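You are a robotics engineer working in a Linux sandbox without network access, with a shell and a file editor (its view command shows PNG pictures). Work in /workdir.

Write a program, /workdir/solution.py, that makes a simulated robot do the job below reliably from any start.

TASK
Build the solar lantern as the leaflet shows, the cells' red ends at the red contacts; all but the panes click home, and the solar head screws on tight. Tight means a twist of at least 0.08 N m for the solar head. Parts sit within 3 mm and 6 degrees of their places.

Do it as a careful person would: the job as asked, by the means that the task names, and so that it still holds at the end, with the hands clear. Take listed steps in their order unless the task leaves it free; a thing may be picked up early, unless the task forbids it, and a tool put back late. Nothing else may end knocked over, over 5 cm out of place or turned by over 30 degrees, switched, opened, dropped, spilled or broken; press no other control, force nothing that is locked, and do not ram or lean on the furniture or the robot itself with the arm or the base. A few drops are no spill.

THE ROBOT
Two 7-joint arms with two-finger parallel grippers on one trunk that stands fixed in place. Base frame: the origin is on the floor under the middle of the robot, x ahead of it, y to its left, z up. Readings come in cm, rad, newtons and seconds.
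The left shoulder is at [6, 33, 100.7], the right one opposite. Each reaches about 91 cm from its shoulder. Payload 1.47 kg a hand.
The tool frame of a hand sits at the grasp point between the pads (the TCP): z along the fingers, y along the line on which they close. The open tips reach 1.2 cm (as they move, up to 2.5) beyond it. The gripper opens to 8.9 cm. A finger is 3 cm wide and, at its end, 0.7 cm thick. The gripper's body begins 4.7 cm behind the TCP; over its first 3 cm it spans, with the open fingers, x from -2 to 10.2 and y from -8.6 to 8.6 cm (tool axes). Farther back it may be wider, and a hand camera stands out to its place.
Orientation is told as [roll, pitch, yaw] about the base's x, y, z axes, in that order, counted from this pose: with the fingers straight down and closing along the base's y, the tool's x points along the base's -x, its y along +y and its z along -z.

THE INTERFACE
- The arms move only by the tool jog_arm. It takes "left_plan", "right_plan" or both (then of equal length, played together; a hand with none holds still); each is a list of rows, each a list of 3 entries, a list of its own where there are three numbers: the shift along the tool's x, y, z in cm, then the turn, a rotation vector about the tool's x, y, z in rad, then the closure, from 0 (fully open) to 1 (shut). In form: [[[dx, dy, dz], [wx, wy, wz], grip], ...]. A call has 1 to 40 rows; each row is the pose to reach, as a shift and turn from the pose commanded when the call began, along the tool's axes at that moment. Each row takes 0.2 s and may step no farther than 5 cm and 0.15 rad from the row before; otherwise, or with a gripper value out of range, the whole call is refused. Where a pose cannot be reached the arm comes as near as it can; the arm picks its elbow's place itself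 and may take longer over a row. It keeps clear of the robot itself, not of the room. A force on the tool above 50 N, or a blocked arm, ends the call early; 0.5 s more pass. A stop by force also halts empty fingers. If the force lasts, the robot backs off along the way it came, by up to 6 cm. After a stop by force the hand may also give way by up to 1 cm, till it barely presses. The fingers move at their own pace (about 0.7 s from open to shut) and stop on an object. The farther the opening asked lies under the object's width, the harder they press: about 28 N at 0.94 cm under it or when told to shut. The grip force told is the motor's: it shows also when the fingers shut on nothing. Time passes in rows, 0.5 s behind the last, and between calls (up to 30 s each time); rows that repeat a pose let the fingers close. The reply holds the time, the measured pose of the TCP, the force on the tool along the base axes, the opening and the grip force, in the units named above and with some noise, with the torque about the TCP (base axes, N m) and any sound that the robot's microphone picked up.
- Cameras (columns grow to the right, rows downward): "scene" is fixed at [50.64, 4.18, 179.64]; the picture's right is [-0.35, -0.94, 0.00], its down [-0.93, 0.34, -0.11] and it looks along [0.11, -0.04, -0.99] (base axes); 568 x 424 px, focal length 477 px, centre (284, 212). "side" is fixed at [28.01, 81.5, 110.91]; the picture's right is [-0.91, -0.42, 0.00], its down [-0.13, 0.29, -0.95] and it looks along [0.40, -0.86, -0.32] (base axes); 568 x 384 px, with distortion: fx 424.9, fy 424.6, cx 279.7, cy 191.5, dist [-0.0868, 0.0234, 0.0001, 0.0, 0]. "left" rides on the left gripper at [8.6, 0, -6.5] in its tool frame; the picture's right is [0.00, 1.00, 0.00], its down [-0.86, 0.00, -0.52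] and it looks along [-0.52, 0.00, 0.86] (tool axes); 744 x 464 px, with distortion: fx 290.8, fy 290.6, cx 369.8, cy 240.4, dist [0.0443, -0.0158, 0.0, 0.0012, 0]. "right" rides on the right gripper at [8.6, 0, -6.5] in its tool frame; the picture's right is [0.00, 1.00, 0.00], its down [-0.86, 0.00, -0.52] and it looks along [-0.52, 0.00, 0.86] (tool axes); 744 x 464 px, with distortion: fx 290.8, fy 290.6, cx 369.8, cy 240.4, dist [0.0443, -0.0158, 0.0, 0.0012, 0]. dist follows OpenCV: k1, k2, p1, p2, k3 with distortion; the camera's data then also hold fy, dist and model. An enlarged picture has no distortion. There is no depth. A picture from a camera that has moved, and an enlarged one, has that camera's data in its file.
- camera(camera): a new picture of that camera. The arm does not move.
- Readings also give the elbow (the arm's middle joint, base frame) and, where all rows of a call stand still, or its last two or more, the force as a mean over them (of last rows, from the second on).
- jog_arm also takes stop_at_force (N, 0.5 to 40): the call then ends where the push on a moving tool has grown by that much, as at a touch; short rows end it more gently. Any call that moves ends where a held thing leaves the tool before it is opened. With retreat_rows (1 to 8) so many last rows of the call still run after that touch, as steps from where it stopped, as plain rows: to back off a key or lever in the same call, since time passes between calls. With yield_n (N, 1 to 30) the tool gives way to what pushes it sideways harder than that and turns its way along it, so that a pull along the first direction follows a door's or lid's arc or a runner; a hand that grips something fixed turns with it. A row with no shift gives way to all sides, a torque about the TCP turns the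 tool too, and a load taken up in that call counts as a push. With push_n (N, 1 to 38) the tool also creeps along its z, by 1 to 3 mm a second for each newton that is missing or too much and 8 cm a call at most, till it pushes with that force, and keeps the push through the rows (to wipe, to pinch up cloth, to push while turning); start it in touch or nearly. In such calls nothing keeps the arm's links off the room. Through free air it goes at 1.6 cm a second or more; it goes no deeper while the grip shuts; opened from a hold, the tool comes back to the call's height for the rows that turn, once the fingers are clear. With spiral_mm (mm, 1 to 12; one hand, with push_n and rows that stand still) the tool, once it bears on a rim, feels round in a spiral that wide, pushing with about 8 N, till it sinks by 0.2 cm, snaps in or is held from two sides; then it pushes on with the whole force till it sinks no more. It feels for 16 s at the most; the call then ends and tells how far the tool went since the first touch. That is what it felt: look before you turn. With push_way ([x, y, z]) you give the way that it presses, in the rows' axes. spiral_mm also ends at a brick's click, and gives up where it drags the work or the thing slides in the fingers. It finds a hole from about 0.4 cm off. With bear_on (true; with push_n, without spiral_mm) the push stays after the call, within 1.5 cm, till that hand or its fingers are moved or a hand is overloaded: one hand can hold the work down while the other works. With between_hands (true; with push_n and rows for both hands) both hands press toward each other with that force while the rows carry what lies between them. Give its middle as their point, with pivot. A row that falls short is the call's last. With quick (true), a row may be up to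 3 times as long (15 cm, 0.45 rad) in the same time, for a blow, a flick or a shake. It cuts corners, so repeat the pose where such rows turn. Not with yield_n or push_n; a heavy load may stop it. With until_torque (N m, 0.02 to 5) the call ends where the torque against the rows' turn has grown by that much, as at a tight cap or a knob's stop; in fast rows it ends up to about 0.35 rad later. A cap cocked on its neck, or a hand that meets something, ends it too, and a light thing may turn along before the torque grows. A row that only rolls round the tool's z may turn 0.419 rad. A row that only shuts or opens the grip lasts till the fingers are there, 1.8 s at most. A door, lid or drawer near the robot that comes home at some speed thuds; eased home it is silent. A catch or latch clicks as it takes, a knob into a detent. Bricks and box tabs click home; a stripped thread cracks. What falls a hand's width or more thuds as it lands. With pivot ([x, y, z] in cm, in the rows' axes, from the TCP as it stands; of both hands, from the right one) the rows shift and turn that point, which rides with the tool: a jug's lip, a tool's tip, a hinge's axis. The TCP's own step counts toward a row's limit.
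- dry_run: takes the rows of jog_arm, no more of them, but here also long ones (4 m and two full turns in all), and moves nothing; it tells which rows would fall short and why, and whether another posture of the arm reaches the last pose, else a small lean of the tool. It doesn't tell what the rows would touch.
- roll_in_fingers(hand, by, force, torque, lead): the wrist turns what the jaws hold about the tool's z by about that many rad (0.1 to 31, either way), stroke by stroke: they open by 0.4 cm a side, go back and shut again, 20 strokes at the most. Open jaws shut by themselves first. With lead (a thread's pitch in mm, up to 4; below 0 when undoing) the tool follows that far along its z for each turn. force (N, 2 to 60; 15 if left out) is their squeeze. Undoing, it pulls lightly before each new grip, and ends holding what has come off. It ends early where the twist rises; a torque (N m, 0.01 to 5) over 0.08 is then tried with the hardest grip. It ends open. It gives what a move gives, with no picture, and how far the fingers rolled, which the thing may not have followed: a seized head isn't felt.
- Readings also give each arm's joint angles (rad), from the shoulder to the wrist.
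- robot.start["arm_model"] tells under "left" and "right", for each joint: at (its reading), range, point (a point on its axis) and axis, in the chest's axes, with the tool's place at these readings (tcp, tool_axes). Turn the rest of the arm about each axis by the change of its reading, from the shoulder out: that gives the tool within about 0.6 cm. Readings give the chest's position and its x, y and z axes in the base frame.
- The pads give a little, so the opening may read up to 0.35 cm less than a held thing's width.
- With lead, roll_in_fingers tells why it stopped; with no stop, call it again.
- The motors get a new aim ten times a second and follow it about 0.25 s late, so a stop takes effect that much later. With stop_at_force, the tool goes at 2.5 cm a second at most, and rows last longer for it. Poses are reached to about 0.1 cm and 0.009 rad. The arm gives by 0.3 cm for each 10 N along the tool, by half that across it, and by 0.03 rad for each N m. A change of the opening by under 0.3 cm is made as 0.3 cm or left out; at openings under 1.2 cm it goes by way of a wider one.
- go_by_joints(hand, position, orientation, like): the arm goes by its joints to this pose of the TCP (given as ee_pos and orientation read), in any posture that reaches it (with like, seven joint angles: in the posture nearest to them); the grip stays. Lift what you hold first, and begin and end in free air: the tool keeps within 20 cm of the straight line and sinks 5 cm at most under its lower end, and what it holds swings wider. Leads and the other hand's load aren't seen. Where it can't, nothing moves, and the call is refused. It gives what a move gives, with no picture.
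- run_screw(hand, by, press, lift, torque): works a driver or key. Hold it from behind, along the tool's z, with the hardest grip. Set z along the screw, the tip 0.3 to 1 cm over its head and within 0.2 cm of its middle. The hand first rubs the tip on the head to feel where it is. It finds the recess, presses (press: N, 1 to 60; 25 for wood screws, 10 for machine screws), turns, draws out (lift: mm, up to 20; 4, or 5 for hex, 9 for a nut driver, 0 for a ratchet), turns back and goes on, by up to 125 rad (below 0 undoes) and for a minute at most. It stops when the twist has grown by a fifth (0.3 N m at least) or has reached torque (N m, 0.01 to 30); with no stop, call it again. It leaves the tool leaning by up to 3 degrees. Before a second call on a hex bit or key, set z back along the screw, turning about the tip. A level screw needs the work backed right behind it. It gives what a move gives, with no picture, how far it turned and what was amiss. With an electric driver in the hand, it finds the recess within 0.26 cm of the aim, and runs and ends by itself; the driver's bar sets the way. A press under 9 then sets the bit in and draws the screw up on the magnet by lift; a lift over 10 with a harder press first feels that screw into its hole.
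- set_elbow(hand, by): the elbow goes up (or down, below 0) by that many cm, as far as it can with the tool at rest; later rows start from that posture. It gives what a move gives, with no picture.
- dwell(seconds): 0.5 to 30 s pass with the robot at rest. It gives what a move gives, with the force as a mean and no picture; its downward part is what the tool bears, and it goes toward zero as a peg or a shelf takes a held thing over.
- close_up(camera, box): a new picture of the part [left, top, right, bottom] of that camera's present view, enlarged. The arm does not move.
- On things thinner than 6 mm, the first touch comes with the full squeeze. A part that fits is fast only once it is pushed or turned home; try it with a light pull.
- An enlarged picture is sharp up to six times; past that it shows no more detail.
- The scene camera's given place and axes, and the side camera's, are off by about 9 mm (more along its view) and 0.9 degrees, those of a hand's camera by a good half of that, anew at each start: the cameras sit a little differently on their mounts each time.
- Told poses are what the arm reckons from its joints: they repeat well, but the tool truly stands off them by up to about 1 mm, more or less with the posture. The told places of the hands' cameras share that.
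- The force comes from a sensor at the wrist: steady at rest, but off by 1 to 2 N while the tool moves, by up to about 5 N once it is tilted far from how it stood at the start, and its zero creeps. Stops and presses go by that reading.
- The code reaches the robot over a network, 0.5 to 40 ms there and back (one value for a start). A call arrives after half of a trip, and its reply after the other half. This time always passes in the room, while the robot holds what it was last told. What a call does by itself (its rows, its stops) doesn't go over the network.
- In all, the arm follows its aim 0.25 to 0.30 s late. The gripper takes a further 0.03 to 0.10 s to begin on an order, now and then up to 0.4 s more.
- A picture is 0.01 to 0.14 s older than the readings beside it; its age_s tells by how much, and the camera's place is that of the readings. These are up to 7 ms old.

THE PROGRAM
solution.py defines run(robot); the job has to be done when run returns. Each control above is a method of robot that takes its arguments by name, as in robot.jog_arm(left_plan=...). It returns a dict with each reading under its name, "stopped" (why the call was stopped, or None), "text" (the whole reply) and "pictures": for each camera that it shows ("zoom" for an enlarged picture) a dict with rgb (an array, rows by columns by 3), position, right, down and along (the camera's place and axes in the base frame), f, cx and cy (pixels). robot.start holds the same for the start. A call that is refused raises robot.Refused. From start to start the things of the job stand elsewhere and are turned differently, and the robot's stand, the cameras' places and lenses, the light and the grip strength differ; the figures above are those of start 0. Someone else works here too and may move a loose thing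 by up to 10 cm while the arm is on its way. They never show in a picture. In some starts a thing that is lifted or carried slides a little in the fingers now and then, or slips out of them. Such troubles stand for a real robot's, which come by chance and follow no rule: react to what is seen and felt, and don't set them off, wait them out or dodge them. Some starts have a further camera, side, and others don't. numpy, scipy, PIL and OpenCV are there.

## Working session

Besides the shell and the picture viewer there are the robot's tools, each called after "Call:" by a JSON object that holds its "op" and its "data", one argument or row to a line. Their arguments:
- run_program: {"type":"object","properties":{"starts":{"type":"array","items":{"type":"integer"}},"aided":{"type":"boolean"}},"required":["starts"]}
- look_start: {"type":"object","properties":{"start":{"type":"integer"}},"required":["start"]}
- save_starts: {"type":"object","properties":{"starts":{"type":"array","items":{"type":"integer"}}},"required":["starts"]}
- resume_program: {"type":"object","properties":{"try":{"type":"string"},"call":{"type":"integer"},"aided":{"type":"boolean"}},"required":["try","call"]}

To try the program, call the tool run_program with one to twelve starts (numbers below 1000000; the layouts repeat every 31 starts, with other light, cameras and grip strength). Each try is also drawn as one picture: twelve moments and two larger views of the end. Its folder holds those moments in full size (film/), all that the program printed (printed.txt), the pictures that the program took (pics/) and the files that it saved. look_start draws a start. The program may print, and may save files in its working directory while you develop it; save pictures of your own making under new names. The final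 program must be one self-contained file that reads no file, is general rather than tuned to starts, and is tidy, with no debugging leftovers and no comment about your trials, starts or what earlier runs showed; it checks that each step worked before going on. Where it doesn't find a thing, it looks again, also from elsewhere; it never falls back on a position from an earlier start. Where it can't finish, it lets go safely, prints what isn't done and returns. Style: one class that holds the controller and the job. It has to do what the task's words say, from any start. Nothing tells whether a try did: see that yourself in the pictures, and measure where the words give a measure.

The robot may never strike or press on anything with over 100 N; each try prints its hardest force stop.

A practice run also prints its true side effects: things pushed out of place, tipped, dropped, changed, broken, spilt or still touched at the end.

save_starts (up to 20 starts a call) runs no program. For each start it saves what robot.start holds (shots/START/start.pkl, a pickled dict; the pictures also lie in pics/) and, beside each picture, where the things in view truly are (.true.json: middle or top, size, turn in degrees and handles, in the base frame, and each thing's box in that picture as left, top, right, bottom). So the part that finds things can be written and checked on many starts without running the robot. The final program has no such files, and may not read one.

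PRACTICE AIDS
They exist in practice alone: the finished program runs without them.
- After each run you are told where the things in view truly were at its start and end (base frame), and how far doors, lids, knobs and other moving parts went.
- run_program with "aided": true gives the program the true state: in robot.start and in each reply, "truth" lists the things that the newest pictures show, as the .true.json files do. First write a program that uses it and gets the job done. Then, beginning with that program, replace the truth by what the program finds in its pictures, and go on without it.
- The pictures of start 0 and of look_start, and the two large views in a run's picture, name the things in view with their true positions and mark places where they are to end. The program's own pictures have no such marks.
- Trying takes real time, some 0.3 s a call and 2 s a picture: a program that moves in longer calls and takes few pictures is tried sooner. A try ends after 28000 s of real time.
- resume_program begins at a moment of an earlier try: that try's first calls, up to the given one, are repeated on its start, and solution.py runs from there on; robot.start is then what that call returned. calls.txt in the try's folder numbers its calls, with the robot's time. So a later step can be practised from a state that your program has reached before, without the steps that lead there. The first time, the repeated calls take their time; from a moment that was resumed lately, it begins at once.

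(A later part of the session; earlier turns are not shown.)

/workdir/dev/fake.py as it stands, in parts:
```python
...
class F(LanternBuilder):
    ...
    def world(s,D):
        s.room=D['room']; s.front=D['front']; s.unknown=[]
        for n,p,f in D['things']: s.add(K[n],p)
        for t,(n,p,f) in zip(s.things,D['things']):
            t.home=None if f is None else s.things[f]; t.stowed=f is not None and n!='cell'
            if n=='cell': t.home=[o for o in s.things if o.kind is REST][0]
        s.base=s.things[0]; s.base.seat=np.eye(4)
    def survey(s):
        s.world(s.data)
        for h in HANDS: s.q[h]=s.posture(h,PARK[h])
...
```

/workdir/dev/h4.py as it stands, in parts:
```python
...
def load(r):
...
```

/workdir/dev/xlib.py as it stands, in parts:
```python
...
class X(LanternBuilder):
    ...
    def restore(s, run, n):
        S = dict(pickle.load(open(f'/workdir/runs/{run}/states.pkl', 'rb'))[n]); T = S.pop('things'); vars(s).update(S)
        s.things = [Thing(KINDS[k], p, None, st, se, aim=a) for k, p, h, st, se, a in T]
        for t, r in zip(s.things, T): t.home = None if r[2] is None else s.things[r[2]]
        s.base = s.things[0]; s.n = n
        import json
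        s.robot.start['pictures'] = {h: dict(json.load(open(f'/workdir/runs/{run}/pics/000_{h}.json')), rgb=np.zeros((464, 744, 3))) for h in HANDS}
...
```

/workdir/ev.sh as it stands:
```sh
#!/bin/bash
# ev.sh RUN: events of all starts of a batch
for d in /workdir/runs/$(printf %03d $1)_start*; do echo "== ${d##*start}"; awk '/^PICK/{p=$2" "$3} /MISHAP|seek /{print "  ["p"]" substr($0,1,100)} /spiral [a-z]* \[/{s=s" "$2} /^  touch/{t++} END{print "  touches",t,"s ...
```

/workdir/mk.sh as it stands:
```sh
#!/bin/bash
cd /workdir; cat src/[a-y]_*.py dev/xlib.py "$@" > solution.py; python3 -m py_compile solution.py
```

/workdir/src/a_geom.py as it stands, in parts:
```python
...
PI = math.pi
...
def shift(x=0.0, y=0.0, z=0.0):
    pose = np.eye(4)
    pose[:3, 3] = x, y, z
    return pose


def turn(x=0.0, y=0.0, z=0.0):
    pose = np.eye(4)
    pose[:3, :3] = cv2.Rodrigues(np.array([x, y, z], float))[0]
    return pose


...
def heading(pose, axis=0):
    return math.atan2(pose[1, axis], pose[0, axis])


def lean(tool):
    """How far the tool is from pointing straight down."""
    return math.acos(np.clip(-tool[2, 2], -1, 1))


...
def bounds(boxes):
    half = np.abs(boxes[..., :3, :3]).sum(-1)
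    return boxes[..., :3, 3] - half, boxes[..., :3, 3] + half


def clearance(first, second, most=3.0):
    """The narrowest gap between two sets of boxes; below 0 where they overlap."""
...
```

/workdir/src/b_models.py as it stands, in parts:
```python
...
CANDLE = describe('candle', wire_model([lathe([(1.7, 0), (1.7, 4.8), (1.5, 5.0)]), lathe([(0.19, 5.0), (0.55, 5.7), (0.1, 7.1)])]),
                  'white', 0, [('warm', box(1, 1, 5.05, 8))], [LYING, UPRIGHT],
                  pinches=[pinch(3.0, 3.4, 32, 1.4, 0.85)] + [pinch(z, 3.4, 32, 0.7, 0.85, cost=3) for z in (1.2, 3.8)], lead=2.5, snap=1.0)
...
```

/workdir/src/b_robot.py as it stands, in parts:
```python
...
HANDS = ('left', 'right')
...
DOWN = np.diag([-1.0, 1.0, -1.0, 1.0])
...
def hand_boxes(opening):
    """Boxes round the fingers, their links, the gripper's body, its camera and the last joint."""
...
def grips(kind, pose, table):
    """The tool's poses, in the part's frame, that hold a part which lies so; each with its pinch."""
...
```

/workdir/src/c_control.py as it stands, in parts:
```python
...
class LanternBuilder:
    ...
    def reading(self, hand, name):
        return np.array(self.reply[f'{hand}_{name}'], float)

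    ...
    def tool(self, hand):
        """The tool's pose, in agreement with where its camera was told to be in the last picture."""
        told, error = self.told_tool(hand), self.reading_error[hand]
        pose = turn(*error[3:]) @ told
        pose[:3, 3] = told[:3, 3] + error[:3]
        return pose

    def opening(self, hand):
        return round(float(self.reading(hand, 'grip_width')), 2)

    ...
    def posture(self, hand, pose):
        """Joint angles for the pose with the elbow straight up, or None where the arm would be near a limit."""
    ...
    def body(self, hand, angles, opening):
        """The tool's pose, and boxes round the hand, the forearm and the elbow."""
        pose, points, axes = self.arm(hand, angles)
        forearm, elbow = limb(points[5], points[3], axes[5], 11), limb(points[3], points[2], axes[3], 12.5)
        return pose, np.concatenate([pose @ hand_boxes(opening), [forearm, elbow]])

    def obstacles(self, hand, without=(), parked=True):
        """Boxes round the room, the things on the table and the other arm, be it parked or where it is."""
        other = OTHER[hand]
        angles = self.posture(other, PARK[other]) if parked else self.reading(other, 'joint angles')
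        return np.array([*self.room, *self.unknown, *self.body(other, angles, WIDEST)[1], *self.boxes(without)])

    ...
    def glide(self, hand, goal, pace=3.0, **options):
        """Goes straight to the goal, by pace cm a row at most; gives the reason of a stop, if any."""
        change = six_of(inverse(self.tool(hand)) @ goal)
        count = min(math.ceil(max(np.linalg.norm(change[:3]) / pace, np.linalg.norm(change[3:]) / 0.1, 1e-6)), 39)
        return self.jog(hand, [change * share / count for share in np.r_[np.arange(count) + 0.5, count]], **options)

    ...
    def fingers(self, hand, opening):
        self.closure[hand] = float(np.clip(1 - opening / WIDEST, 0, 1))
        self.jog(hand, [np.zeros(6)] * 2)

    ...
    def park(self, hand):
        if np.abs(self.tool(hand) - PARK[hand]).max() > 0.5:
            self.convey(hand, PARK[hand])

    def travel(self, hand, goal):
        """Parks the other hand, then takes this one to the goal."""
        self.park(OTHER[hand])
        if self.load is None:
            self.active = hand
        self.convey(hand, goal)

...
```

```bash
cd /workdir; cat dev/fake.py dev/vis.py dev/rep.py dev/cut.py dev/ov.py; N=40 ./ev.sh 26
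```

```text
"""kinematic planner test on the true layouts"""
import sys, glob, pickle, time, traceback
sys.path.insert(0,'/workdir/dev')
exec(compile(''.join(open(f).read() for f in sorted(glob.glob('/workdir/src/[a-y]_*.py'))),'all','exec'))
np.set_printoptions(precision=2,suppress=True,linewidth=200)
K={k.name:k for k in (BASE,CELL,COVER,CANDLE,POST,PANE,ROOF,HEAD,REST,HOLDER,RACK)}
class R:
    class Refused(Exception): pass
class F(LanternBuilder):
    def __init__(s,start):
        r=R(); r.start=start; super().__init__(r); s.q={h:np.array(start[h+'_joint angles']) for h in HANDS}; s.w=dict.fromkeys(HANDS,WIDEST); s.log=[]
    def reading(s,h,n): return s.q[h]
    def tool(s,h): return s.arm(h,s.q[h])[0]
    def opening(s,h): return round(s.w[h],2)
    def fingers(s,h,w): s.w[h]=min(w,WIDEST)
    def glide(s,h,g,*a,**k):
        q=s.posture(h,g)
        if q is None: raise Mishap('glide unreachable')
        s.q[h]=q
    def swing(s,h,p,q): s.q[h]=q
    def persist(s,a,*r): return a(*r)
    def withdraw(s):
        for h in HANDS: s.park(h)
    def pick(s,p):
        s.fingers(p.hand,p.hold.width+p.slack); s.travel(p.hand,shift(z=HOVER)@p.thing.pose@p.grip); s.w[p.hand]=p.hold.width
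        s.load,p.thing.grip,p.thing.stowed,p.thing.hold=p.thing,inverse(p.grip),False,p.hold
        t=lambda T: math.acos(min(1,-(T@p.grip)[2,2]))
        s.log.append(f"{p.thing.kind.name[-4:]}{p.hand[0].upper()}"+(f"{t(p.thing.pose):.1f}/{t(p.target):.1f}" if t(p.thing.pose)+t(p.target)>.05 else '')+(f"[{p.cost:.1f}]" if p.cost>2.5 else ''))
    def set_down(s,p):
        s.travel(p.hand,shift(z=HOVER)@p.target@p.grip); s.update(p.thing,p.target); s.load=None; s.log[-1]+=f">({p.target[0,3]:.0f},{p.target[1,3]:.0f})"
    def look(s,*a): raise StopIteration
    def insert(s,p):
        s.travel(p.hand,shift(z=p.thing.kind.lead)@p.target@p.grip); s.update(p.thing,shift(z=p.thing.kind.lead)@p.target)
        if p.thing.kind is PANE:
            try: s.side_views(p.thing); s.log.append('noside')
            except StopIteration: pass
        s.glide(p.hand,shift(z=p.hold.drop)@p.target@p.grip); s.let_go(p.hand); p.thing.pose=p.target; p.thing.seat=inverse(s.base.pose)@p.target
    def world(s,D):
        s.room=D['room']; s.front=D['front']; s.unknown=[]
        for n,p,f in D['things']: s.add(K[n],p)
        for t,(n,p,f) in zip(s.things,D['things']):
            t.home=None if f is None else s.things[f]; t.stowed=f is not None and n!='cell'
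            if n=='cell': t.home=[o for o in s.things if o.kind is REST][0]
        s.base=s.things[0]; s.base.seat=np.eye(4)
    def survey(s):
        s.world(s.data)
        for h in HANDS: s.q[h]=s.posture(h,PARK[h])
if __name__=='__main__':
    st=pickle.load(open('/workdir/shots/0/start.pkl','rb'))
    import io
    for n in sys.argv[1:]:
        f=F(st); f.data=pickle.load(open(f'/workdir/dev/worlds/{n}.pkl','rb')); t0=time.time()
        with contextlib.redirect_stdout(io.StringIO()) as o: f.build()
        print(n,f"({f.data['things'][0][1][0,3]:.0f},{f.data['things'][0][1][1,3]:.0f})",*[l for l in f.log if len(l)>5],o.getvalue().strip().replace('The lantern is built.','')[:70],f'{time.time()-t0:.0f}s',flush=True)
import sys, glob, json, pickle
sys.path.insert(0,'/workdir/dev')
import os
for f in sorted(glob.glob('/workdir/src/[ab]_*.py')): exec(compile(open(f).read(), f, 'exec'))
from meas import load
np.set_printoptions(precision=3,suppress=True,linewidth=180)
def mkview(p, fix=np.eye(4)):
    T=np.eye(4); U,_,V=np.linalg.svd(np.c_[p['right'],p['down'],p['along']]); T[:3,:3]=U@V; T[:3,3]=p['position']
    return SimpleNamespace(told=T,pose=T@fix,focal=p['f'],centre=np.array([p['cx'],p['cy']]),rgb=p['rgb'],image=cv2.GaussianBlur(p['rgb'].astype(np.float32),(0,0),0.7),blockers=[])
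def overlay(view, items, up=2, gamma=0.6, blockers=()):
    im=np.clip(255*(view.rgb[...,::-1]/255.)**gamma,0,255).astype(np.uint8)
    im=cv2.resize(im,None,fx=up,fy=up,interpolation=cv2.INTER_CUBIC)
    for model,pose in items:
        e=seen_edges(view,model,pose,[*blockers,*view.blockers])
        if not len(e): continue
        err,merit,_,_=edge_errors(view,e,pose,0.02)
        for (u,v),m in zip(project(view,carry(pose,e[:,:3]))[0],merit):
            cv2.circle(im,(int(((u+.5)*up-.5)*16),int(((v+.5)*up-.5)*16)),14 if up>1 else 8,(0,255,0) if m>0.3 else (0,0,255),-1,cv2.LINE_AA,4)
    return im
def ptri(obs):
    """obs: (view, pose, u, v) -> point in model axes"""
    A=np.zeros((3,3)); b=np.zeros(3)
    for v,T,x,y in obs:
        C=inverse(T)@v.pose; d=C[:3,:3]@np.r_[(np.array([x,y])-v.centre)/v.focal,1]; d/=np.linalg.norm(d); M=np.eye(3)-np.outer(d,d); A+=M; b+=M@C[:3,3]
    return np.linalg.solve(A,b)
def pplane(v,T,x,y,axis,val):
    C=inverse(T)@v.pose; d=C[:3,:3]@np.r_[(np.array([x,y])-v.centre)/v.focal,1]
    return C[:3,3]+d*(val-C[axis,3])/d[axis]
def score(M,views,poses,tol):
    s=0
    for v,T in zip(views,poses):
        e=seen_edges(v,M,T,v.blockers)
        if len(e): s+=(edge_errors(v,e,T,tol)[1]-0.25).sum()
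    return s
def dims(make,par,views,poses,names=None,steps=(0.06,0.03,0.015),refit=None):
    for st in steps:
        for n in names or par:
            c={}
            def f(k):
                if k not in c:
                    try: c[k]=score(make(**{**par,n:par[n]+k*st}),views,poses,max(st,0.015))
                    except Exception as e: c[k]=-1e9
                return c[k]
            k=0
            for it in range(5):
                b=max((k,k-1,k+1),key=f)
                if b==k: break
                k=b
            par[n]=round(par[n]+k*st,3)
        M=make(**par)
        if refit is not None: poses[:]=[fine_fit([v],M,T,T,refit)[0] for v,T in zip(views,poses)]
        print(par)
    return par
_a=0.5434
MOUNT=np.eye(4); MOUNT[:3,:3]=np.array([[0,1,0],[-np.cos(_a),0,-np.sin(_a)],[-np.sin(_a),0,np.cos(_a)]]).T; MOUNT[:3,3]=8.64,0,-6.5
def undist(p):
    if 'dist' not in p: return p
    K=np.array([[p['f'],0,p['cx']],[0,p['fy'],p['cy']],[0,0,1]]); K2=K.copy(); K2[1,1]=p['f']
    q=dict(p); q['rgb']=cv2.undistort(p['rgb'],K,np.array(p['dist']),None,K2); return q
FIX8={'right':step([0.4631,0.0354,-0.2959,0.0026,0.0012,-0.0028]),'left':step([0.1685,-0.1362,0.8025,-0.0014,0.0063,0.002])}
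def views(run):
    run=str(run); d=sorted(glob.glob(f'/workdir/runs/{int(run.split("_")[0]):03d}_'+('start'+run.split('_')[1] if '_' in run else '*')))[0]; out=[]
    for v in pickle.load(open(d+'/views.pkl','rb')):
        v=SimpleNamespace(**v)
        if hasattr(v,'jpg'): v.rgb=cv2.imdecode(v.jpg,1)
        v.image=cv2.GaussianBlur(v.rgb.astype(np.float32),(0,0),0.7)
        v.blockers=[([planes_of(s) for s in finger_solids(v.opening,0.08)],v.told@inverse(MOUNT))]; out.append(v)
    return out
def true(v,name): return [shift(*t['centre'][:2], t['foot_top_z'][0]) @ turn(z=np.radians(t['yaw'])) for t in v.truth if t['name'] == name]
import mont
def prep(v, table=74.):
    m=np.ones(v.image.shape[:2],np.uint8); tool=v.told@inverse(MOUNT)
    for s in finger_solids(v.opening,0.2): cv2.fillConvexPoly(m,cv2.convexHull(project(v,carry(tool,s))[0].round().astype(np.int32)),0)
    v.open=m>0; v.colours=colour_layers(v,table); return v
def rep(p,a,b):
    p='/workdir/'+p; s=open(p).read(); assert s.count(a)==1,(p,a,s.count(a)); open(p,'w').write(s.replace(a,b))
def fn(p,name,new):
    """replace a method or function"""
    import re
    p='/workdir/'+p; s=open(p).read()
    m=re.search(r'^( *)def '+name+r'\(.*?(?=^\1(?:def |# ---|@)|^(?:def |class |# ---|@)|\Z)',s,re.S|re.M); assert m,name
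    tail=m.group(0)[len(m.group(0).rstrip('\n')):]
    open(p,'w').write(s[:m.start()]+(new.strip('\n')+tail if new.strip() else '')+s[m.end():])
"""cut.py out run:ids ... : keeps a few views with the world"""
import sys,pickle,glob,cv2,numpy as np
sys.path.insert(0,'/workdir/dev'); import mont
ims=[]
for a in sys.argv[1:]:
    r,ids=a.split(':'); V=pickle.load(open(glob.glob(f'/workdir/runs/{int(r.split("_")[0]):03d}_start{r.split("_")[1]}')[0]+'/views.pkl','rb'))
    for i in map(int,ids.split(',')):
        im=cv2.imdecode(V[i]['jpg'],1)[...,::-1].copy(); im=cv2.resize(im,None,fx=.66,fy=.66,interpolation=cv2.INTER_AREA); cv2.putText(im,f'{r}:{i}',(4,16),0,0.5,(0,0,255),1); ims.append(im)
mont.mont(ims,'/workdir/view/m.png',3)
from vis import *
KINDS={k.name:k for k in (BASE,CELL,COVER,CANDLE,POST,PANE,ROOF,HEAD,REST,HOLDER,RACK)}
def ov(run,ids,cols=2,up=1,which=None,gamma=.7):
    V=views(run); d=sorted(glob.glob(f'/workdir/runs/{int(run.split("_")[0]):03d}_start'+run.split('_')[1]))[0]; F=pickle.load(open(d+'/fits.pkl','rb')); ims=[]
    for i in ids:
        items=[(KINDS[w].model,p) for n,w,p,q in F if n==i and w]
        base=[p for n,w,p,q in F if n==i and w=='base']
        if base:
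            b0=V[i].things[0][1]
            items+=[(KINDS[n].model,base[-1]@inverse(b0)@p) for n,p,f in V[i].things[1:] if np.linalg.norm((p-b0)[:2,3])<7 and n=='post' and p[2,3]<b0[2,3]+2.2]
        im=overlay(V[i],items,up=up,gamma=gamma); cv2.putText(im,f'{i} {V[i].tag}',(4,16),0,0.5,(0,255,255),1); ims.append(im)
    mont.mont(ims,'/workdir/view/m.png',cols)
if __name__=='__main__': ov(sys.argv[1],[int(a) for a in sys.argv[2:]])
== 11
== 12
== 18
  [battery cover]  MISHAP INJECT ('battery cover', 0) 0.51 [62.9   7.41 84.56] call 49
  [battery cover]  MISHAP 146.2 dropped
  [battery cover]  seek battery cover [62.95  7.46 74.04]
  [battery cover]  seek found [62.84  7.42 74.04 -0.   -0.    0.55]
  [cell left]  MISHAP INJECT ('cell', 1) 0.11 [61.55 18.01 81.39] call 106
  [cell left]  MISHAP 260.5 dropped
  [cell left]  seek cell [61.58 17.96 74.73]
  [cell left]  seek found [59.05 -7.72 76.94  2.28  0.08 -2.09]
  [cell right]  MISHAP 277.1 the cell is not where it was
  [cell right]  seek cell [59.05 -7.72 76.94]
  [cell right]  seek found [58.46 -6.71 77.49  2.37  0.11 -1.96]
  [cell right]  MISHAP 294.2 the cell is not where it was
  [cell right]  seek cell [58.46 -6.71 77.49]
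  [cell right]  seek found [57.92 -7.88 77.54  2.38  0.06 -1.97]
  [cell right]  MISHAP 306.7 the cell is not where it was
  [cell right]  seek cell [57.92 -7.88 77.54]
  [cell right]  seek found [59.31 -6.97 77.27 -2.08  0.02  2.33]
  [cell right]  MISHAP 323.5 the cell is not between the pads
  [cell right]  seek cell [59.47 -7.23 77.19]
  [cell right]  seek found [58.98 -4.49 77.16  2.07  0.05 -2.32]
  [cell right]  MISHAP 339.4 the fingers met something over the cell
  [battery cover]  MISHAP 369.2 the candle lies so that it cannot be taken to its place
  [battery cover]  MISHAP 400.4 the candle lies so that it cannot be taken to its place
  [battery cover]  MISHAP 467.9 the candle lies so that it cannot be taken to its place
  [battery cover]  MISHAP 526.4 the candle lies so that it cannot be taken to its place
  [battery cover]  MISHAP 584.3 the candle lies so that it cannot be taken to its place
  [battery cover]  MISHAP 644.8 the candle lies so that it cannot be taken to its place
  [post right]  MISHAP INJECT ('post', 3) 0.08 [ 56.73 -36.61  90.63] call 298
  [post right]  MISHAP 782.8 dropped
  [post right]  seek post [ 56.68 -36.63  74.03]
  [post right]  seek found [ 56.66 -36.67  74.64  -0.01  -0.    -1.47]
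  [pane right]  MISHAP INJECT ('pane', 2) 0.11 [ 68.93 -26.84  88.74] call 387
  [pane right]  MISHAP 950.2 dropped
  [pane right]  seek pane [ 68.82 -26.86  74.09]
  [pane right]  seek found [ 68.87 -26.99  74.52  -0.01  -0.01   0.14]
  [roof left]  MISHAP INJECT ('roof', 0) 0.71 [66.37  3.47 98.35] call 458
  [roof left]  MISHAP 1112.5 dropped
  [roof left]  seek roof [66.28  3.48 74.07]
  [roof left]  seek found [80.77 15.17 74.03 -0.    0.    0.28]
  [roof left]  MISHAP 1223.4 the roof is not where it was
== 22
== 25
  [cell left]  MISHAP INJECT ('cell', 1) 0.78 [59.76  1.74 84.25] call 94
  [cell left]  MISHAP 249.5 dropped
  [cell left]  seek cell [59.8   1.8  74.86]
  [cell left]  seek found [60.63  8.5  75.11 -0.42  1.53  0.42]
  [battery cover]  MISHAP INJECT ('battery cover', 0) 0.5 [64.51 20.58 84.85] call 131
  [battery cover]  MISHAP 304.9 dropped
  [battery cover]  seek battery cover [64.44 20.6  74.2 ]
  [battery cover]  seek found [58.75 -5.14 77.34  0.   -0.02 -1.54]
  [battery cover]  MISHAP 348.1 the battery cover is not between the pads
  [battery cover]  seek battery cover [58.88 -4.98 77.41]
  [battery cover]  seek found [58.75 -4.97 77.44  0.02  0.03 -1.56]
  [battery cover]  MISHAP 369.3 the battery cover is not between the pads
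  [battery cover]  seek battery cover [58.8  -4.74 77.46]
  [battery cover]  seek found [58.97 -5.06 77.25 -0.02 -0.02 -1.55]
  [battery cover]  MISHAP 380.3 the battery cover is not where it was
  [battery cover]  seek battery cover [58.97 -5.06 77.25]
  [battery cover]  seek found [58.99 -4.78 77.96  0.03 -0.04 -1.55]
  [battery cover]  MISHAP 392.4 the battery cover is not where it was
  [battery cover]  seek battery cover [58.99 -4.78 77.96]
  [battery cover]  seek found [58.76 -4.96 77.47  0.03  0.02 -1.56]
  [battery cover]  MISHAP 411.3 the battery cover is not between the pads
  [candle left]  MISHAP INJECT ('candle', 0) 0.27 [78.5   8.85 89.2 ] call 197
  [candle left]  MISHAP 435.9 dropped
  [candle left]  seek candle [81.86  5.45 75.86]
  [candle left]  seek found [85.48  5.89 75.86 -1.48  1.01  1.48]
  [candle left]  MISHAP 562.7 the candle does not go in
  [candle left]  MISHAP 704.1 the candle does not go in
  [candle left]  MISHAP 855.9 the candle does not go in
  [candle left]  MISHAP 996.7 the candle does not go in
  [candle left]  MISHAP 1133.9 the candle does not go in
  [post right]  MISHAP INJECT ('post', 2) 0.24 [ 55.98 -32.21  92.57] call 620
  [post right]  MISHAP 1256.8 dropped
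  [post right]  seek post [ 55.92 -32.13  74.16]
  [post right]  seek found [ 55.93 -32.17  74.76  -0.     0.    -1.45]
  [pane right]  MISHAP INJECT ('pane', 3) 0.84 [ 59.36  -9.98 101.71] call 752
  [pane right]  MISHAP 1525.8 dropped
  [pane right]  seek pane [ 59.33 -10.    74.17]
  [pane right]  seek found [ 63.07 -12.43  74.33   1.57  -0.06  -0.06]
  [pane right]  MISHAP 1537.2 the pane lies so that it cannot be taken to its place
  [pane right]  MISHAP 1603.1 the pane lies so that it cannot be taken to its place
== 27
== 4
  [battery cover]  MISHAP INJECT ('battery cover', 0) 0.82 [ 48.46 -12.68  84.63] call 48
  [battery cover]  MISHAP 141.6 dropped
  [battery cover]  seek battery cover [ 48.42 -12.7   73.96]
  [battery cover]  seek found [ 48.29 -12.58  73.98  -0.    -0.    -0.66]
  [cell left]  MISHAP INJECT ('cell', 0) 0.86 [54.99  3.85 84.35] call 85
  [cell left]  MISHAP 196.2 dropped
  [cell left]  seek cell [54.9   3.79 74.65]
  [cell left]  seek found [56.17  1.55 77.16  2.09  0.03 -2.34]
  [cell left]  MISHAP 311.5 the cell does not go in
  [cell left]  MISHAP 322.6 the cell lies so that it cannot be taken to its place
  [cell left]  MISHAP 353.5 the cell lies so that it cannot be taken to its place
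  [cell left]  MISHAP 385.2 the cell lies so that it cannot be taken to its place
  [cell left]  MISHAP 435.8 the cell lies so that it cannot be taken to its place
  [battery cover]  MISHAP 573.8 the battery cover does not go in
  [battery cover]  MISHAP 698.0 the battery cover does not go in
  [battery cover]  MISHAP 873.0 the battery cover does not go in
  [battery cover]  MISHAP 1027.7 the battery cover does not go in
  [battery cover]  MISHAP 1214.8 the battery cover does not go in
  [battery cover]  MISHAP 1369.1 the battery cover does not go in
  [candle left]  MISHAP INJECT ('candle', 0) 0.21 [47.17 23.87 83.19] call 624
  [candle left]  MISHAP 1406.5 dropped
  [candle left]  seek candle [48.87 27.23 75.65]
  [candle left]  seek found [58.8  33.22 75.64  1.74  0.76 -1.74]
  [candle left]  MISHAP 1545.2 the candle does not go in
  [candle left]  MISHAP 1631.6 the candle does not go in
  [candle left]  MISHAP 1707.4 the candle does not go in
  [candle left]  MISHAP 1775.9 the candle does not go in
  [candle left]  MISHAP 1841.7 the candle does not go in
  [post right]  MISHAP INJECT ('post', 3) 0.42 [ 54.09 -34.8   93.59] call 955
  [post right]  MISHAP 1981.6 dropped
  [post right]  seek post [ 54.25 -34.54  73.99]
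  [post right]  seek found [ 52.49 -36.16  74.55  -0.01   0.01   1.5 ]
  [post right]  MISHAP 1990.3 the post is not where it was
  [post right]  seek post [ 52.49 -36.16  74.55]
  [post right]  seek found [ 38.8  -28.66  74.74  -1.22   1.2    1.22]
  [post right]  MISHAP 2043.2 the post is not where it was
  [post right]  seek post [ 38.8  -28.66  74.74]
  [post right]  seek found [ 55.2  -30.01  74.74   1.3    1.15  -1.3 ]
  [post right]  MISHAP 2074.6 the post lies so that it cannot be taken to its place
  [post right]  MISHAP 2112.8 the post lies so that it cannot be taken to its place
== 6
  [base right]  MISHAP 120.7 stopped in row 4 (right hand): the held thing left the tool; the commanded pose is no
  [base right]  seek base [65.25 -7.72 74.23]
  [base right]  seek found [65.06 -7.72 74.18  0.   -0.   -0.06]
  [cell left]  MISHAP INJECT ('cell', 1) 0.03 [50.3  18.59 81.29] call 98
  [cell left]  MISHAP 199.8 dropped
  [cell left]  seek cell [50.33 18.57 74.93]
  [cell left]  seek found [50.19 18.78 74.98  1.13  1.26 -1.12]
  [battery cover]  MISHAP INJECT ('battery cover', 0) 0.88 [56.66 -4.34 85.08] call 136
  [battery cover]  MISHAP 256.7 dropped
  [battery cover]  seek battery cover [56.69 -4.32 74.23]
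  [battery cover]  MISHAP 319.2 the battery cover is not to be seen
  [battery cover]  seek battery cover [56.69 -4.32 74.23]
  [battery cover]  MISHAP 319.2 the battery cover is not to be seen
  [battery cover]  seek battery cover [56.69 -4.32 74.23]
  [battery cover]  MISHAP 319.2 the battery cover is not to be seen
  [battery cover]  seek battery cover [56.69 -4.32 74.23]
  [battery cover]  MISHAP 319.2 the battery cover is not to be seen
  [battery cover]  seek battery cover [56.69 -4.32 74.23]
  [battery cover]  MISHAP 319.2 the battery cover is not to be seen
  [candle right]  MISHAP 350.5 there is no clear way for the arm
  [candle right]  MISHAP 357.5 there is no clear way for the arm
  [candle right]  MISHAP 370.8 there is no clear way for the arm
  [candle right]  MISHAP 383.7 there is no clear way for the arm
  [candle right]  MISHAP 395.5 there is no clear way for the arm
  [candle right]  MISHAP 408.4 there is no clear way for the arm
  [post right]  MISHAP 412.9 there is no clear way for the arm
  [post right]  MISHAP 416.8 there is no clear way for the arm
  [post right]  MISHAP 425.8 there is no clear way for the arm
  [post right]  MISHAP 435.4 there is no clear way for the arm
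  [post right]  MISHAP 447.9 there is no clear way for the arm
  [post right]  MISHAP 460.7 there is no clear way for the arm
  touches 2 spirals awk: fatal: cannot open file `/workdir/runs/026_start11/log.txt' for reading: No such file or directory
awk: fatal: cannot open file `/workdir/runs/026_start12/log.txt' for reading: No such file or directory
awk: fatal: cannot open file `/workdir/runs/026_start22/log.txt' for reading: No such file or directory
awk: fatal: cannot open file `/workdir/runs/026_start27/log.txt' for reading: No such file or directory
```

```bash
cd /workdir; cat > dev/c18.py <<'EOF'
import sys; args=sys.argv[1:]; sys.argv=['x']
exec(open('/workdir/dev/fake.py').read().split("if __name__")[0])
st=pickle.load(open('/workdir/shots/0/start.pkl','rb'))
for path in glob.glob('/workdir/runs/*_start18/world.pkl')+glob.glob('/workdir/runs/*_start49/world.pkl')+glob.glob('/workdir/runs/*_start80/world.pkl')+['/workdir/dev/worlds/18.pkl']:
    f=F(st); f.data=pickle.load(open(path,'rb')); f.survey()
    t=[t for t in f.things if t.kind is CANDLE][0]
    print(path,(t.pose@t.kind.box)[:3,3],t.pose[:3,2],'wall',bounds(f.room[0][None]), f.room[0][:2,:2])
    for o in f.things:
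        if not o.stowed and np.linalg.norm((o.pose-t.pose)[:2,3])<25: print('  ',o.kind.name,o.pose[:3,3],heading(o.pose))
    ob={h:f.obstacles(h,[t]) for h in HANDS}
    res=[]
    for g,hold in grips(CANDLE,t.pose,f.table):
        for h in HANDS:
            q=f.posture(h,t.pose@g)
            if q is None: continue
            B=f.body(h,q,hold.width+.7)[1]; gap=clearance(B,ob[h])
            worst=min(((clearance(B[i:i+1],ob[h][j:j+1]),i,j) for i in range(len(B)) for j in range(len(ob[h])))) if gap>-1.2 else None
            if worst: res.append((round(gap,2),h,hold.point[2],round(lean(t.pose@g),2),worst[1:],(t.pose@g)[:3,0].round(1)))
    for r in sorted(res,key=lambda r:-r[0])[:6]: print('    ',r)
EOF
python3 dev/c18.py; ls runs/026_start18 runs/026_start18/film
```

```text
/workdir/runs/026_start18/world.pkl [ 69.53 -41.68  75.73] [ 0.36 -0.93 -0.  ] wall (array([[-15.38, -70.1 ,   4.03]]), array([[144.98, -47.2 , 164.03]])) [[  0.2  -79.98]
 [  9.85   1.6 ]]
   pane rack [ 68.69 -24.99  74.04] 0.13659066976156678
   post holder [ 55.91 -29.5   74.04] -1.464320918871788
   candle [ 68.27 -38.36  75.73] 1.9208653798514372
     (0.13, 'right', 3.8, 0.49, (12, 0), array([ 0.4, -0.9,  0.3]))
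     (0.02, 'right', 1.2, 0.22, (11, 22), array([ 0.4, -0.9,  0.1]))
     (-0.15, 'right', 1.2, 0.4, (11, 22), array([ 0.4, -0.9,  0.1]))
     (-0.17, 'right', 3.0, 0.44, (12, 0), array([ 0.4, -0.9,  0.2]))
     (-0.32, 'right', 3.0, 0.36, (15, 0), array([ 0.4, -0.9,  0.3]))
     (-0.32, 'right', 1.2, 0.2, (11, 22), array([ 0.3, -0.9,  0.2]))
/workdir/runs/023_start80/world.pkl [ 69.11 -41.92  75.86] [ 0.34 -0.94  0.  ] wall (array([[-15.  , -68.8 ,   4.16]]), array([[145.  , -49.1 , 164.16]])) [[  0.   -80.  ]
 [  9.85   0.  ]]
   pane rack [ 68.35 -24.95  74.16] 0.13023175086407898
   post holder [ 55.82 -29.55  74.17] -1.4713816275508464
   candle [ 67.88 -38.59  75.86] -1.2069063921236192
     (0.14, 'right', 1.2, 0.22, (12, 0), array([ 0.4, -0.9,  0.1]))
     (0.07, 'right', 1.2, 0.4, (11, 22), array([ 0.4, -0.9,  0.1]))
     (0.02, 'right', 3.0, 0.36, (12, 0), array([ 0.4, -0.9,  0.3]))
     (-0.04, 'right', 3.8, 0.49, (12, 0), array([ 0.4, -0.9,  0.3]))
     (-0.12, 'right', 1.2, 0.28, (15, 0), array([-0.3,  0.9, -0.2]))
     (-0.16, 'right', 1.2, 0.2, (11, 22), array([ 0.3, -0.9,  0.2]))
/workdir/dev/worlds/18.pkl [ 69.11 -41.92  75.86] [ 0.34 -0.94  0.  ] wall (array([[-15.  , -68.8 ,   4.16]]), array([[145.  , -49.1 , 164.16]])) [[  0.   -80.  ]
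 [  9.85   0.  ]]
   pane rack [ 68.35 -24.95  74.16] 0.13023175086407898
   post holder [ 55.82 -29.55  74.17] -1.4713816275508464
   candle [ 67.88 -38.59  75.86] -1.2069063921236192
     (0.14, 'right', 1.2, 0.22, (12, 0), array([ 0.4, -0.9,  0.1]))
     (0.07, 'right', 1.2, 0.4, (11, 22), array([ 0.4, -0.9,  0.1]))
     (0.02, 'right', 3.0, 0.36, (12, 0), array([ 0.4, -0.9,  0.3]))
     (-0.04, 'right', 3.8, 0.49, (12, 0), array([ 0.4, -0.9,  0.3]))
     (-0.12, 'right', 1.2, 0.28, (15, 0), array([-0.3,  0.9, -0.2]))
     (-0.16, 'right', 1.2, 0.2, (11, 22), array([ 0.3, -0.9,  0.2]))
runs/026_start18:
calls.txt
film
film.png
fits.pkl
log.txt
pics
printed.txt
solution.py
states.pkl
views.pkl
world.pkl

runs/026_start18/film:
00_0s.png
01_44s.png
02_131s.png
03_179s.png
04_249s.png
05_349s.png
06_526s.png
07_792s.png
08_1094s.png
09_1286s.png
10_1505s.png
11_1679s.png
```

View /workdir/runs/026_start18/film/01_44s.png

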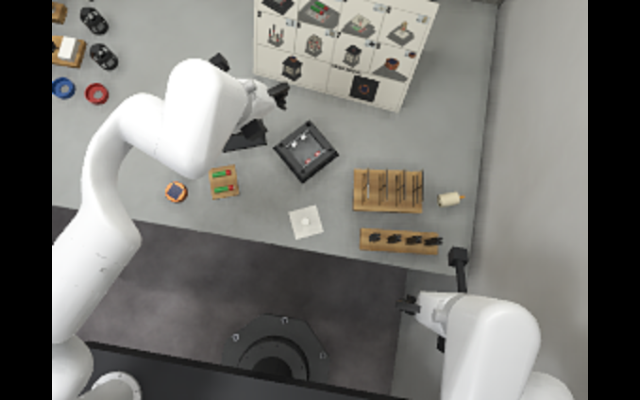

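View /workdir/runs/026_start18/pics/000_scene.png

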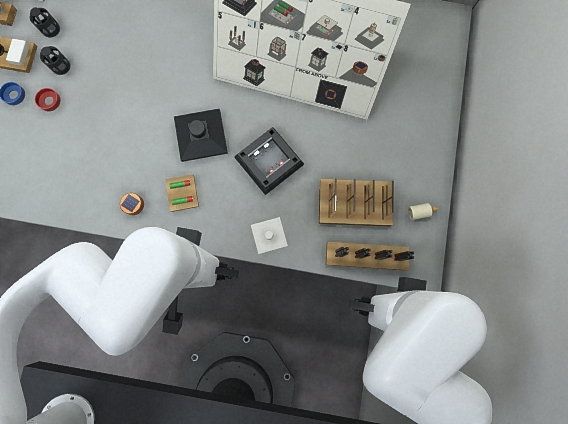

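```bash
cd /workdir; grep STEP runs/026_start18/log.txt | head -3; cat > dev/k1.py <<'EOF'
def job(s):
    s.restore('026_start18', N0)
    h='right'; s.park('left')
    s.fingers(h,0)
    for name,R,y0 in (('tip',turn(z=-PI/2)@turn(y=-0.9)@DOWN,-40),('camera',turn(z=PI/2)@DOWN,-33),('camera tilted',turn(z=PI/2)@turn(y=0.3)@DOWN,-35)):
        P=shift(62,y0,96)@R
        try:
            s.travel(h,P)
            r=s.glide(h,shift(y=-10)@P,0.3,stop_at_force=2.5)
            T=s.tool(h); B=s.body(h,s.reading(h,'joint angles'),s.opening(h))[1]
            print(name,r and r[:30],T[:3,3],s.reading(h,'ft_force'),'model ymin',bounds(T@hand_boxes(s.opening(h)))[0][:,1].round(2),bounds(B)[0][-2:,1])
            s.glide(h,P)
        except Mishap as m: print(name,m)
EOF
echo "N0=$(grep STEP runs/026_start18/log.txt | sed -n 2p | cut -d' ' -f2)" >> dev/k1.py; tail -1 dev/k1.py; ./mk.sh dev/k1.py
```

```text
STEP 0 survey 
STEP 37 prepare_site 
STEP 73 fit_part cell
N0=37
```

Call:
{"op": "resume_program", "data": {
  "try": "026_start18",
  "call": 37
}}

```text
start 18: the program ran to its end; ended at 160 s after 13 calls; force stops 0; side effects: none; picture: runs/028_start18/film.png
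truly, at the start (base frame, cm): lantern base middle [75.6, -1.6, 75.8], turned -131.0 degrees; lantern pane middle [67.6, -18.5, 79.6], turned 8.0 degrees; lantern pane middle [68.2, -22.9, 79.6], turned 8.0 degrees; lantern pane middle [68.8, -27.2, 79.6], turned 8.0 degrees; lantern pane middle [69.4, -31.6, 79.6], turned 8.0 degrees; rechargeable cell middle [61.5, 17.8, 75.2], turned -69.0 degrees; rechargeable cell middle [65.4, 19.3, 75.2], turned -69.0 degrees; battery cover middle [56.7, -5.0, 74.9], turned -65.0 degrees; electric candle middle [69.3, -42.0, 75.7], turned -69.0 degrees; corner post middle [55.0, -22.5, 80.6], turned -84.0 degrees; corner post middle [55.5, -27.2, 80.6], turned -84.0 degrees; corner post middle [56.0, -32.0, 80.6], turned -84.0 degrees; corner post middle [56.6, -36.8, 80.6], turned -84.0 degrees; lantern roof middle [79.2, 17.0, 77.0], turned -159.0 degrees; solar head middle [58.4, 30.0, 75.1], turned 158.0 degrees; post holder middle [55.8, -29.6, 75.1], turned -84.0 degrees
truly, at the end (base frame, cm): lantern base middle [75.6, -1.6, 75.8], turned -131.0 degrees; lantern pane middle [67.6, -18.5, 79.6], turned 8.0 degrees; lantern pane middle [68.2, -22.9, 79.6], turned 8.0 degrees; lantern pane middle [68.8, -27.2, 79.6], turned 8.0 degrees; lantern pane middle [69.4, -31.6, 79.6], turned 8.0 degrees; rechargeable cell middle [61.5, 17.8, 75.2], turned -69.0 degrees; rechargeable cell middle [65.4, 19.3, 75.2], turned -69.0 degrees; battery cover middle [56.7, -5.0, 74.9], turned -65.0 degrees; electric candle middle [69.3, -42.0, 75.7], turned -69.0 degrees; corner post middle [55.0, -22.5, 80.6], turned -84.0 degrees; corner post middle [55.5, -27.2, 80.6], turned -84.0 degrees; corner post middle [56.0, -32.0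, 80.6], turned -84.0 degrees; corner post middle [56.6, -36.8, 80.6], turned -84.0 degrees; lantern roof middle [79.2, 17.0, 77.0], turned -159.0 degrees; solar head middle [58.4, 30.0, 75.1], turned 158.0 degrees; post holder middle [55.8, -29.6, 75.1], turned -84.0 degrees
tip stopped in row 26 (right hand) [ 62.   -47.03  96.06] [0.  0.2 0.2] model ymin [-49.96 -48.84 -47.   -45.83 -44.89 -49.96 -48.84 -47.01 -45.83 -44.89 -44.93 -44.03 -37.83 -38.57 -40.56] [-45.53 -44.64]
camera stopped in row 24 (right hand) [ 61.98 -39.08  96.04] [-0.2  0.5 -0.4] model ymin [-40.69 -39.89 -40.58 -40.58 -40.57 -40.69 -39.89 -40.58 -40.57 -40.57 -41.97 -39.06 -49.87 -47.06 -43.75] [-49.82 -47.09]
camera tilted stopped in row 27 (right hand) [ 62.06 -42.1   96.09] [-0.3  0.6  0.2] model ymin [-44.37 -43.36 -43.17 -42.72 -42.36 -44.37 -43.37 -43.17 -42.73 -42.38 -43.51 -39.67 -50.57 -47.21 -43.02] [-47.46 -46.07]
```

```bash
cd /workdir; cat > dev/k2.py <<'EOF'
import glob,pickle,numpy as np
np.set_printoptions(precision=1,suppress=True,linewidth=200)
R=[]
for p in glob.glob('/workdir/runs/02[1-6]*/world.pkl'):
    W=pickle.load(open(p,'rb')); B=W['room'][0]; c=B[:2,3]+B[:2,0]*(1+0.3/9.85); d=B[:2,1]/np.linalg.norm(B[:2,1])
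    R.append((int(p.split('start')[1].split('/')[0])%31,[c[1]+(x-c[0])*d[1]/d[0] for x in (30,50,65,80)]))
for n,r in sorted(R): print(n,np.array(r))
EOF
python3 dev/k2.py
```

```text
0 [-48.8 -48.8 -48.8 -48.8]
1 [-48.8 -48.8 -48.8 -48.8]
2 [-58.7 -58.7 -58.7 -58.7]
3 [-48.8 -48.8 -48.8 -48.8]
4 [-48.8 -48.8 -48.8 -48.8]
4 [-48.8 -48.8 -48.8 -48.8]
6 [-48.5 -48.5 -48.5 -48.5]
11 [-48.8 -48.8 -48.8 -48.8]
12 [-48.5 -48.5 -48.5 -48.5]
12 [-48.5 -48.5 -48.5 -48.5]
13 [-48.8 -48.8 -48.8 -48.8]
13 [-48.8 -48.8 -48.8 -48.8]
14 [-53.6 -53.6 -53.6 -53.6]
15 [-48.8 -48.8 -48.8 -48.8]
16 [-53.3 -53.3 -53.3 -53.3]
17 [-48.8 -48.8 -48.8 -48.8]
18 [-48.8 -48.8 -48.8 -48.8]
18 [-47.8 -48.2 -48.5 -48.8]
19 [-53.6 -53.6 -53.6 -53.6]
19 [-53.6 -53.6 -53.6 -53.6]
20 [-48.8 -48.8 -48.8 -48.8]
21 [-48.5 -48.5 -48.5 -48.5]
21 [-48.5 -48.5 -48.5 -48.5]
22 [-48.8 -48.8 -48.8 -48.8]
22 [-48.8 -48.8 -48.8 -48.8]
23 [-53.6 -53.6 -53.6 -53.6]
24 [-48.8 -48.8 -48.8 -48.8]
25 [-48.8 -48.8 -48.8 -48.8]
25 [-47.8 -48.2 -48.5 -48.8]
26 [-53.6 -53.6 -53.6 -53.6]
27 [-48.5 -48.5 -48.5 -48.5]
27 [-48.5 -48.5 -48.5 -48.5]
28 [-48.8 -48.8 -48.8 -48.8]
29 [-48.5 -48.5 -48.5 -48.5]
30 [-48.5 -48.5 -48.5 -48.5]
```

```bash
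cd /workdir; grep STEP runs/023_start81/log.txt | head -3; sed -i "s/026_start18/023_start81/; s/-40),/-44),/; s/-33),/-37),/; s/,('camera tilted'.*DOWN,-35))/)/; s/shift(62,y0,96)/shift(55,y0,98)/" dev/k1.py;  sed -i '$d' dev/k1.py; echo "N0=$(grep STEP runs/023_start81/log.txt | sed -n 2p | cut -d' ' -f2)" >> dev/k1.py; cat dev/k1.py; ./mk.sh dev/k1.py
```

```text
STEP 0 survey 
STEP 29 prepare_site 
STEP 83 fit_part cell
def job(s):
    s.restore('023_start81', N0)
    h='right'; s.park('left')
    s.fingers(h,0)
    for name,R,y0 in (('tip',turn(z=-PI/2)@turn(y=-0.9)@DOWN,-44),('camera',turn(z=PI/2)@DOWN,-37)):
        P=shift(55,y0,98)@R
        try:
            s.travel(h,P)
            r=s.glide(h,shift(y=-10)@P,0.3,stop_at_force=2.5)
            T=s.tool(h); B=s.body(h,s.reading(h,'joint angles'),s.opening(h))[1]
            print(name,r and r[:30],T[:3,3],s.reading(h,'ft_force'),'model ymin',bounds(T@hand_boxes(s.opening(h)))[0][:,1].round(2),bounds(B)[0][-2:,1])
            s.glide(h,P)
        except Mishap as m: print(name,m)
N0=29
```

Call:
{"op": "resume_program", "data": {
  "try": "023_start81",
  "call": 29
}}

```text
start 81: the program ran to its end; ended at 106 s after 8 calls; force stops 0; side effects: none; picture: runs/029_start81/film.png
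truly, at the start (base frame, cm): lantern base middle [74.4, -0.3, 75.8], turned 82.0 degrees; lantern pane middle [67.5, -16.9, 79.6], turned -18.0 degrees; lantern pane middle [66.1, -21.1, 79.6], turned -18.0 degrees; lantern pane middle [64.7, -25.2, 79.6], turned -18.0 degrees; lantern pane middle [63.4, -29.4, 79.6], turned -18.0 degrees; rechargeable cell middle [50.9, 9.0, 75.2], turned -90.0 degrees; rechargeable cell middle [55.1, 9.0, 75.2], turned -90.0 degrees; battery cover middle [57.5, -6.2, 74.9], turned -166.0 degrees; electric candle middle [57.3, 0.0, 75.7], turned -41.0 degrees; corner post middle [49.8, -26.5, 80.6], turned -80.0 degrees; corner post middle [50.6, -31.3, 80.6], turned -80.0 degrees; corner post middle [51.4, -36.0, 80.6], turned -80.0 degrees; corner post middle [52.2, -40.7, 80.6], turned -80.0 degrees; lantern roof middle [67.7, 24.0, 77.0], turned -39.0 degrees; solar head middle [52.2, 19.1, 75.1], turned 53.0 degrees; cell rest middle [53.0, 9.0, 74.4], turned -90.0 degrees
truly, at the end (base frame, cm): lantern base middle [74.4, -0.3, 75.8], turned 82.0 degrees; lantern pane middle [67.5, -16.9, 79.6], turned -18.0 degrees; lantern pane middle [66.1, -21.1, 79.6], turned -18.0 degrees; lantern pane middle [64.7, -25.2, 79.6], turned -18.0 degrees; lantern pane middle [63.4, -29.4, 79.6], turned -18.0 degrees; rechargeable cell middle [50.9, 9.0, 75.2], turned -90.0 degrees; rechargeable cell middle [55.1, 9.0, 75.2], turned -90.0 degrees; battery cover middle [57.5, -6.2, 74.9], turned -166.0 degrees; electric candle middle [57.3, 0.0, 75.7], turned -41.0 degrees; corner post middle [49.8, -26.5, 80.6], turned -80.0 degrees; corner post middle [50.6, -31.3, 80.6], turned -80.0 degrees; corner post middle [51.4, -36.0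, 80.6], turned -80.0 degrees; corner post middle [52.2, -40.7, 80.6], turned -80.0 degrees; lantern roof middle [67.7, 24.0, 77.0], turned -39.0 degrees; solar head middle [52.2, 19.1, 75.1], turned 53.0 degrees; post holder middle [51.0, -33.6, 75.1], turned -80.0 degrees
tip stopped in row 30 (right hand) [ 54.91 -52.03  98.  ] [ 0.3  0.8 -0.8] model ymin [-54.96 -53.83 -52.   -50.82 -49.88 -54.96 -53.84 -52.   -50.82 -49.88 -49.92 -49.02 -42.82 -43.56 -45.54] [-47.07 -46.02]
camera stopped in row 27 (right hand) [ 54.99 -44.07  98.1 ] [-0.4  0.4 -0.1] model ymin [-45.67 -44.87 -45.57 -45.57 -45.57 -45.67 -44.87 -45.57 -45.56 -45.56 -46.97 -44.07 -54.86 -52.06 -48.77] [-54.24 -47.61]
```

```bash
cd /workdir; grep -n -B12 -A3 "MISHAP 319.2" runs/026_start6/log.txt | grep -v "cand \|fit " | head -30 | cut -c1-220; grep -n "^1[5-7][0-9]" runs/026_start6/calls.txt | tail -12 | cut -c1-250
```

```text
212-    158 301s go_b r [ 42.   -32.04 105.01] F [0.  0.6 0.3] w 8.89 j3 -0.01  
213-    159 303s go_b l [ 42.03   9.04 107.23] F [0.1 0.1 0.1] w 8.89 j3 0.02  
214-    161 305s go_b l [ 60.     9.03 107.2 ] F [0.2 0.  0.3] w 8.89 j3 -0.03  
215-    163 307s go_b l [ 41.86  36.08 105.02] F [0.2 0.2 0.1] w 8.89 j3 -0.01  
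216-    164 310s jog_ r [ 49.17 -31.83 122.79] F [-0.2  0.5  0. ] w 8.89 j3 -0.01  
217-    165 312s go_b r [ 47.36  -5.43 123.39] F [-0.4  0.3  0.1] w 8.89 j3 0.32  
218-    166 319s jog_ r [ 42.02  -9.02 107.07] F [-0.3  0.4  0.4] w 8.89 j3 0.27 {'stop_at_force': 8} 
223:  MISHAP 319.2 the battery cover is not to be seen
224-  seek battery cover [56.69 -4.32 74.23]
225:  MISHAP 319.2 the battery cover is not to be seen
226-  seek battery cover [56.69 -4.32 74.23]
227:  MISHAP 319.2 the battery cover is not to be seen
228-  seek battery cover [56.69 -4.32 74.23]
229:  MISHAP 319.2 the battery cover is not to be seen
230-  seek battery cover [56.69 -4.32 74.23]
231:  MISHAP 319.2 the battery cover is not to be seen
232-STEP 167 fit_part candle
233-PICK candle right call 167 [65.83 17.84 75.94] -> [58.13 -6.08 77.81] cost 8.98
234-    168 350s jog_ r [ 42.04  -9.02 107.09] F [-0.2  0.5  0.4] w 4.88 j3 0.27  
168:168 350.5 s jog_arm
169:169 357.5 s jog_arm
170:170 370.8 s jog_arm
171:171 383.7 s jog_arm
172:172 395.5 s jog_arm
173:173 408.4 s jog_arm
174:174 412.9 s jog_arm
175:175 416.8 s jog_arm
176:176 425.8 s jog_arm
177:177 435.4 s jog_arm
178:178 447.9 s jog_arm
179:179 460.7 s jog_arm
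```

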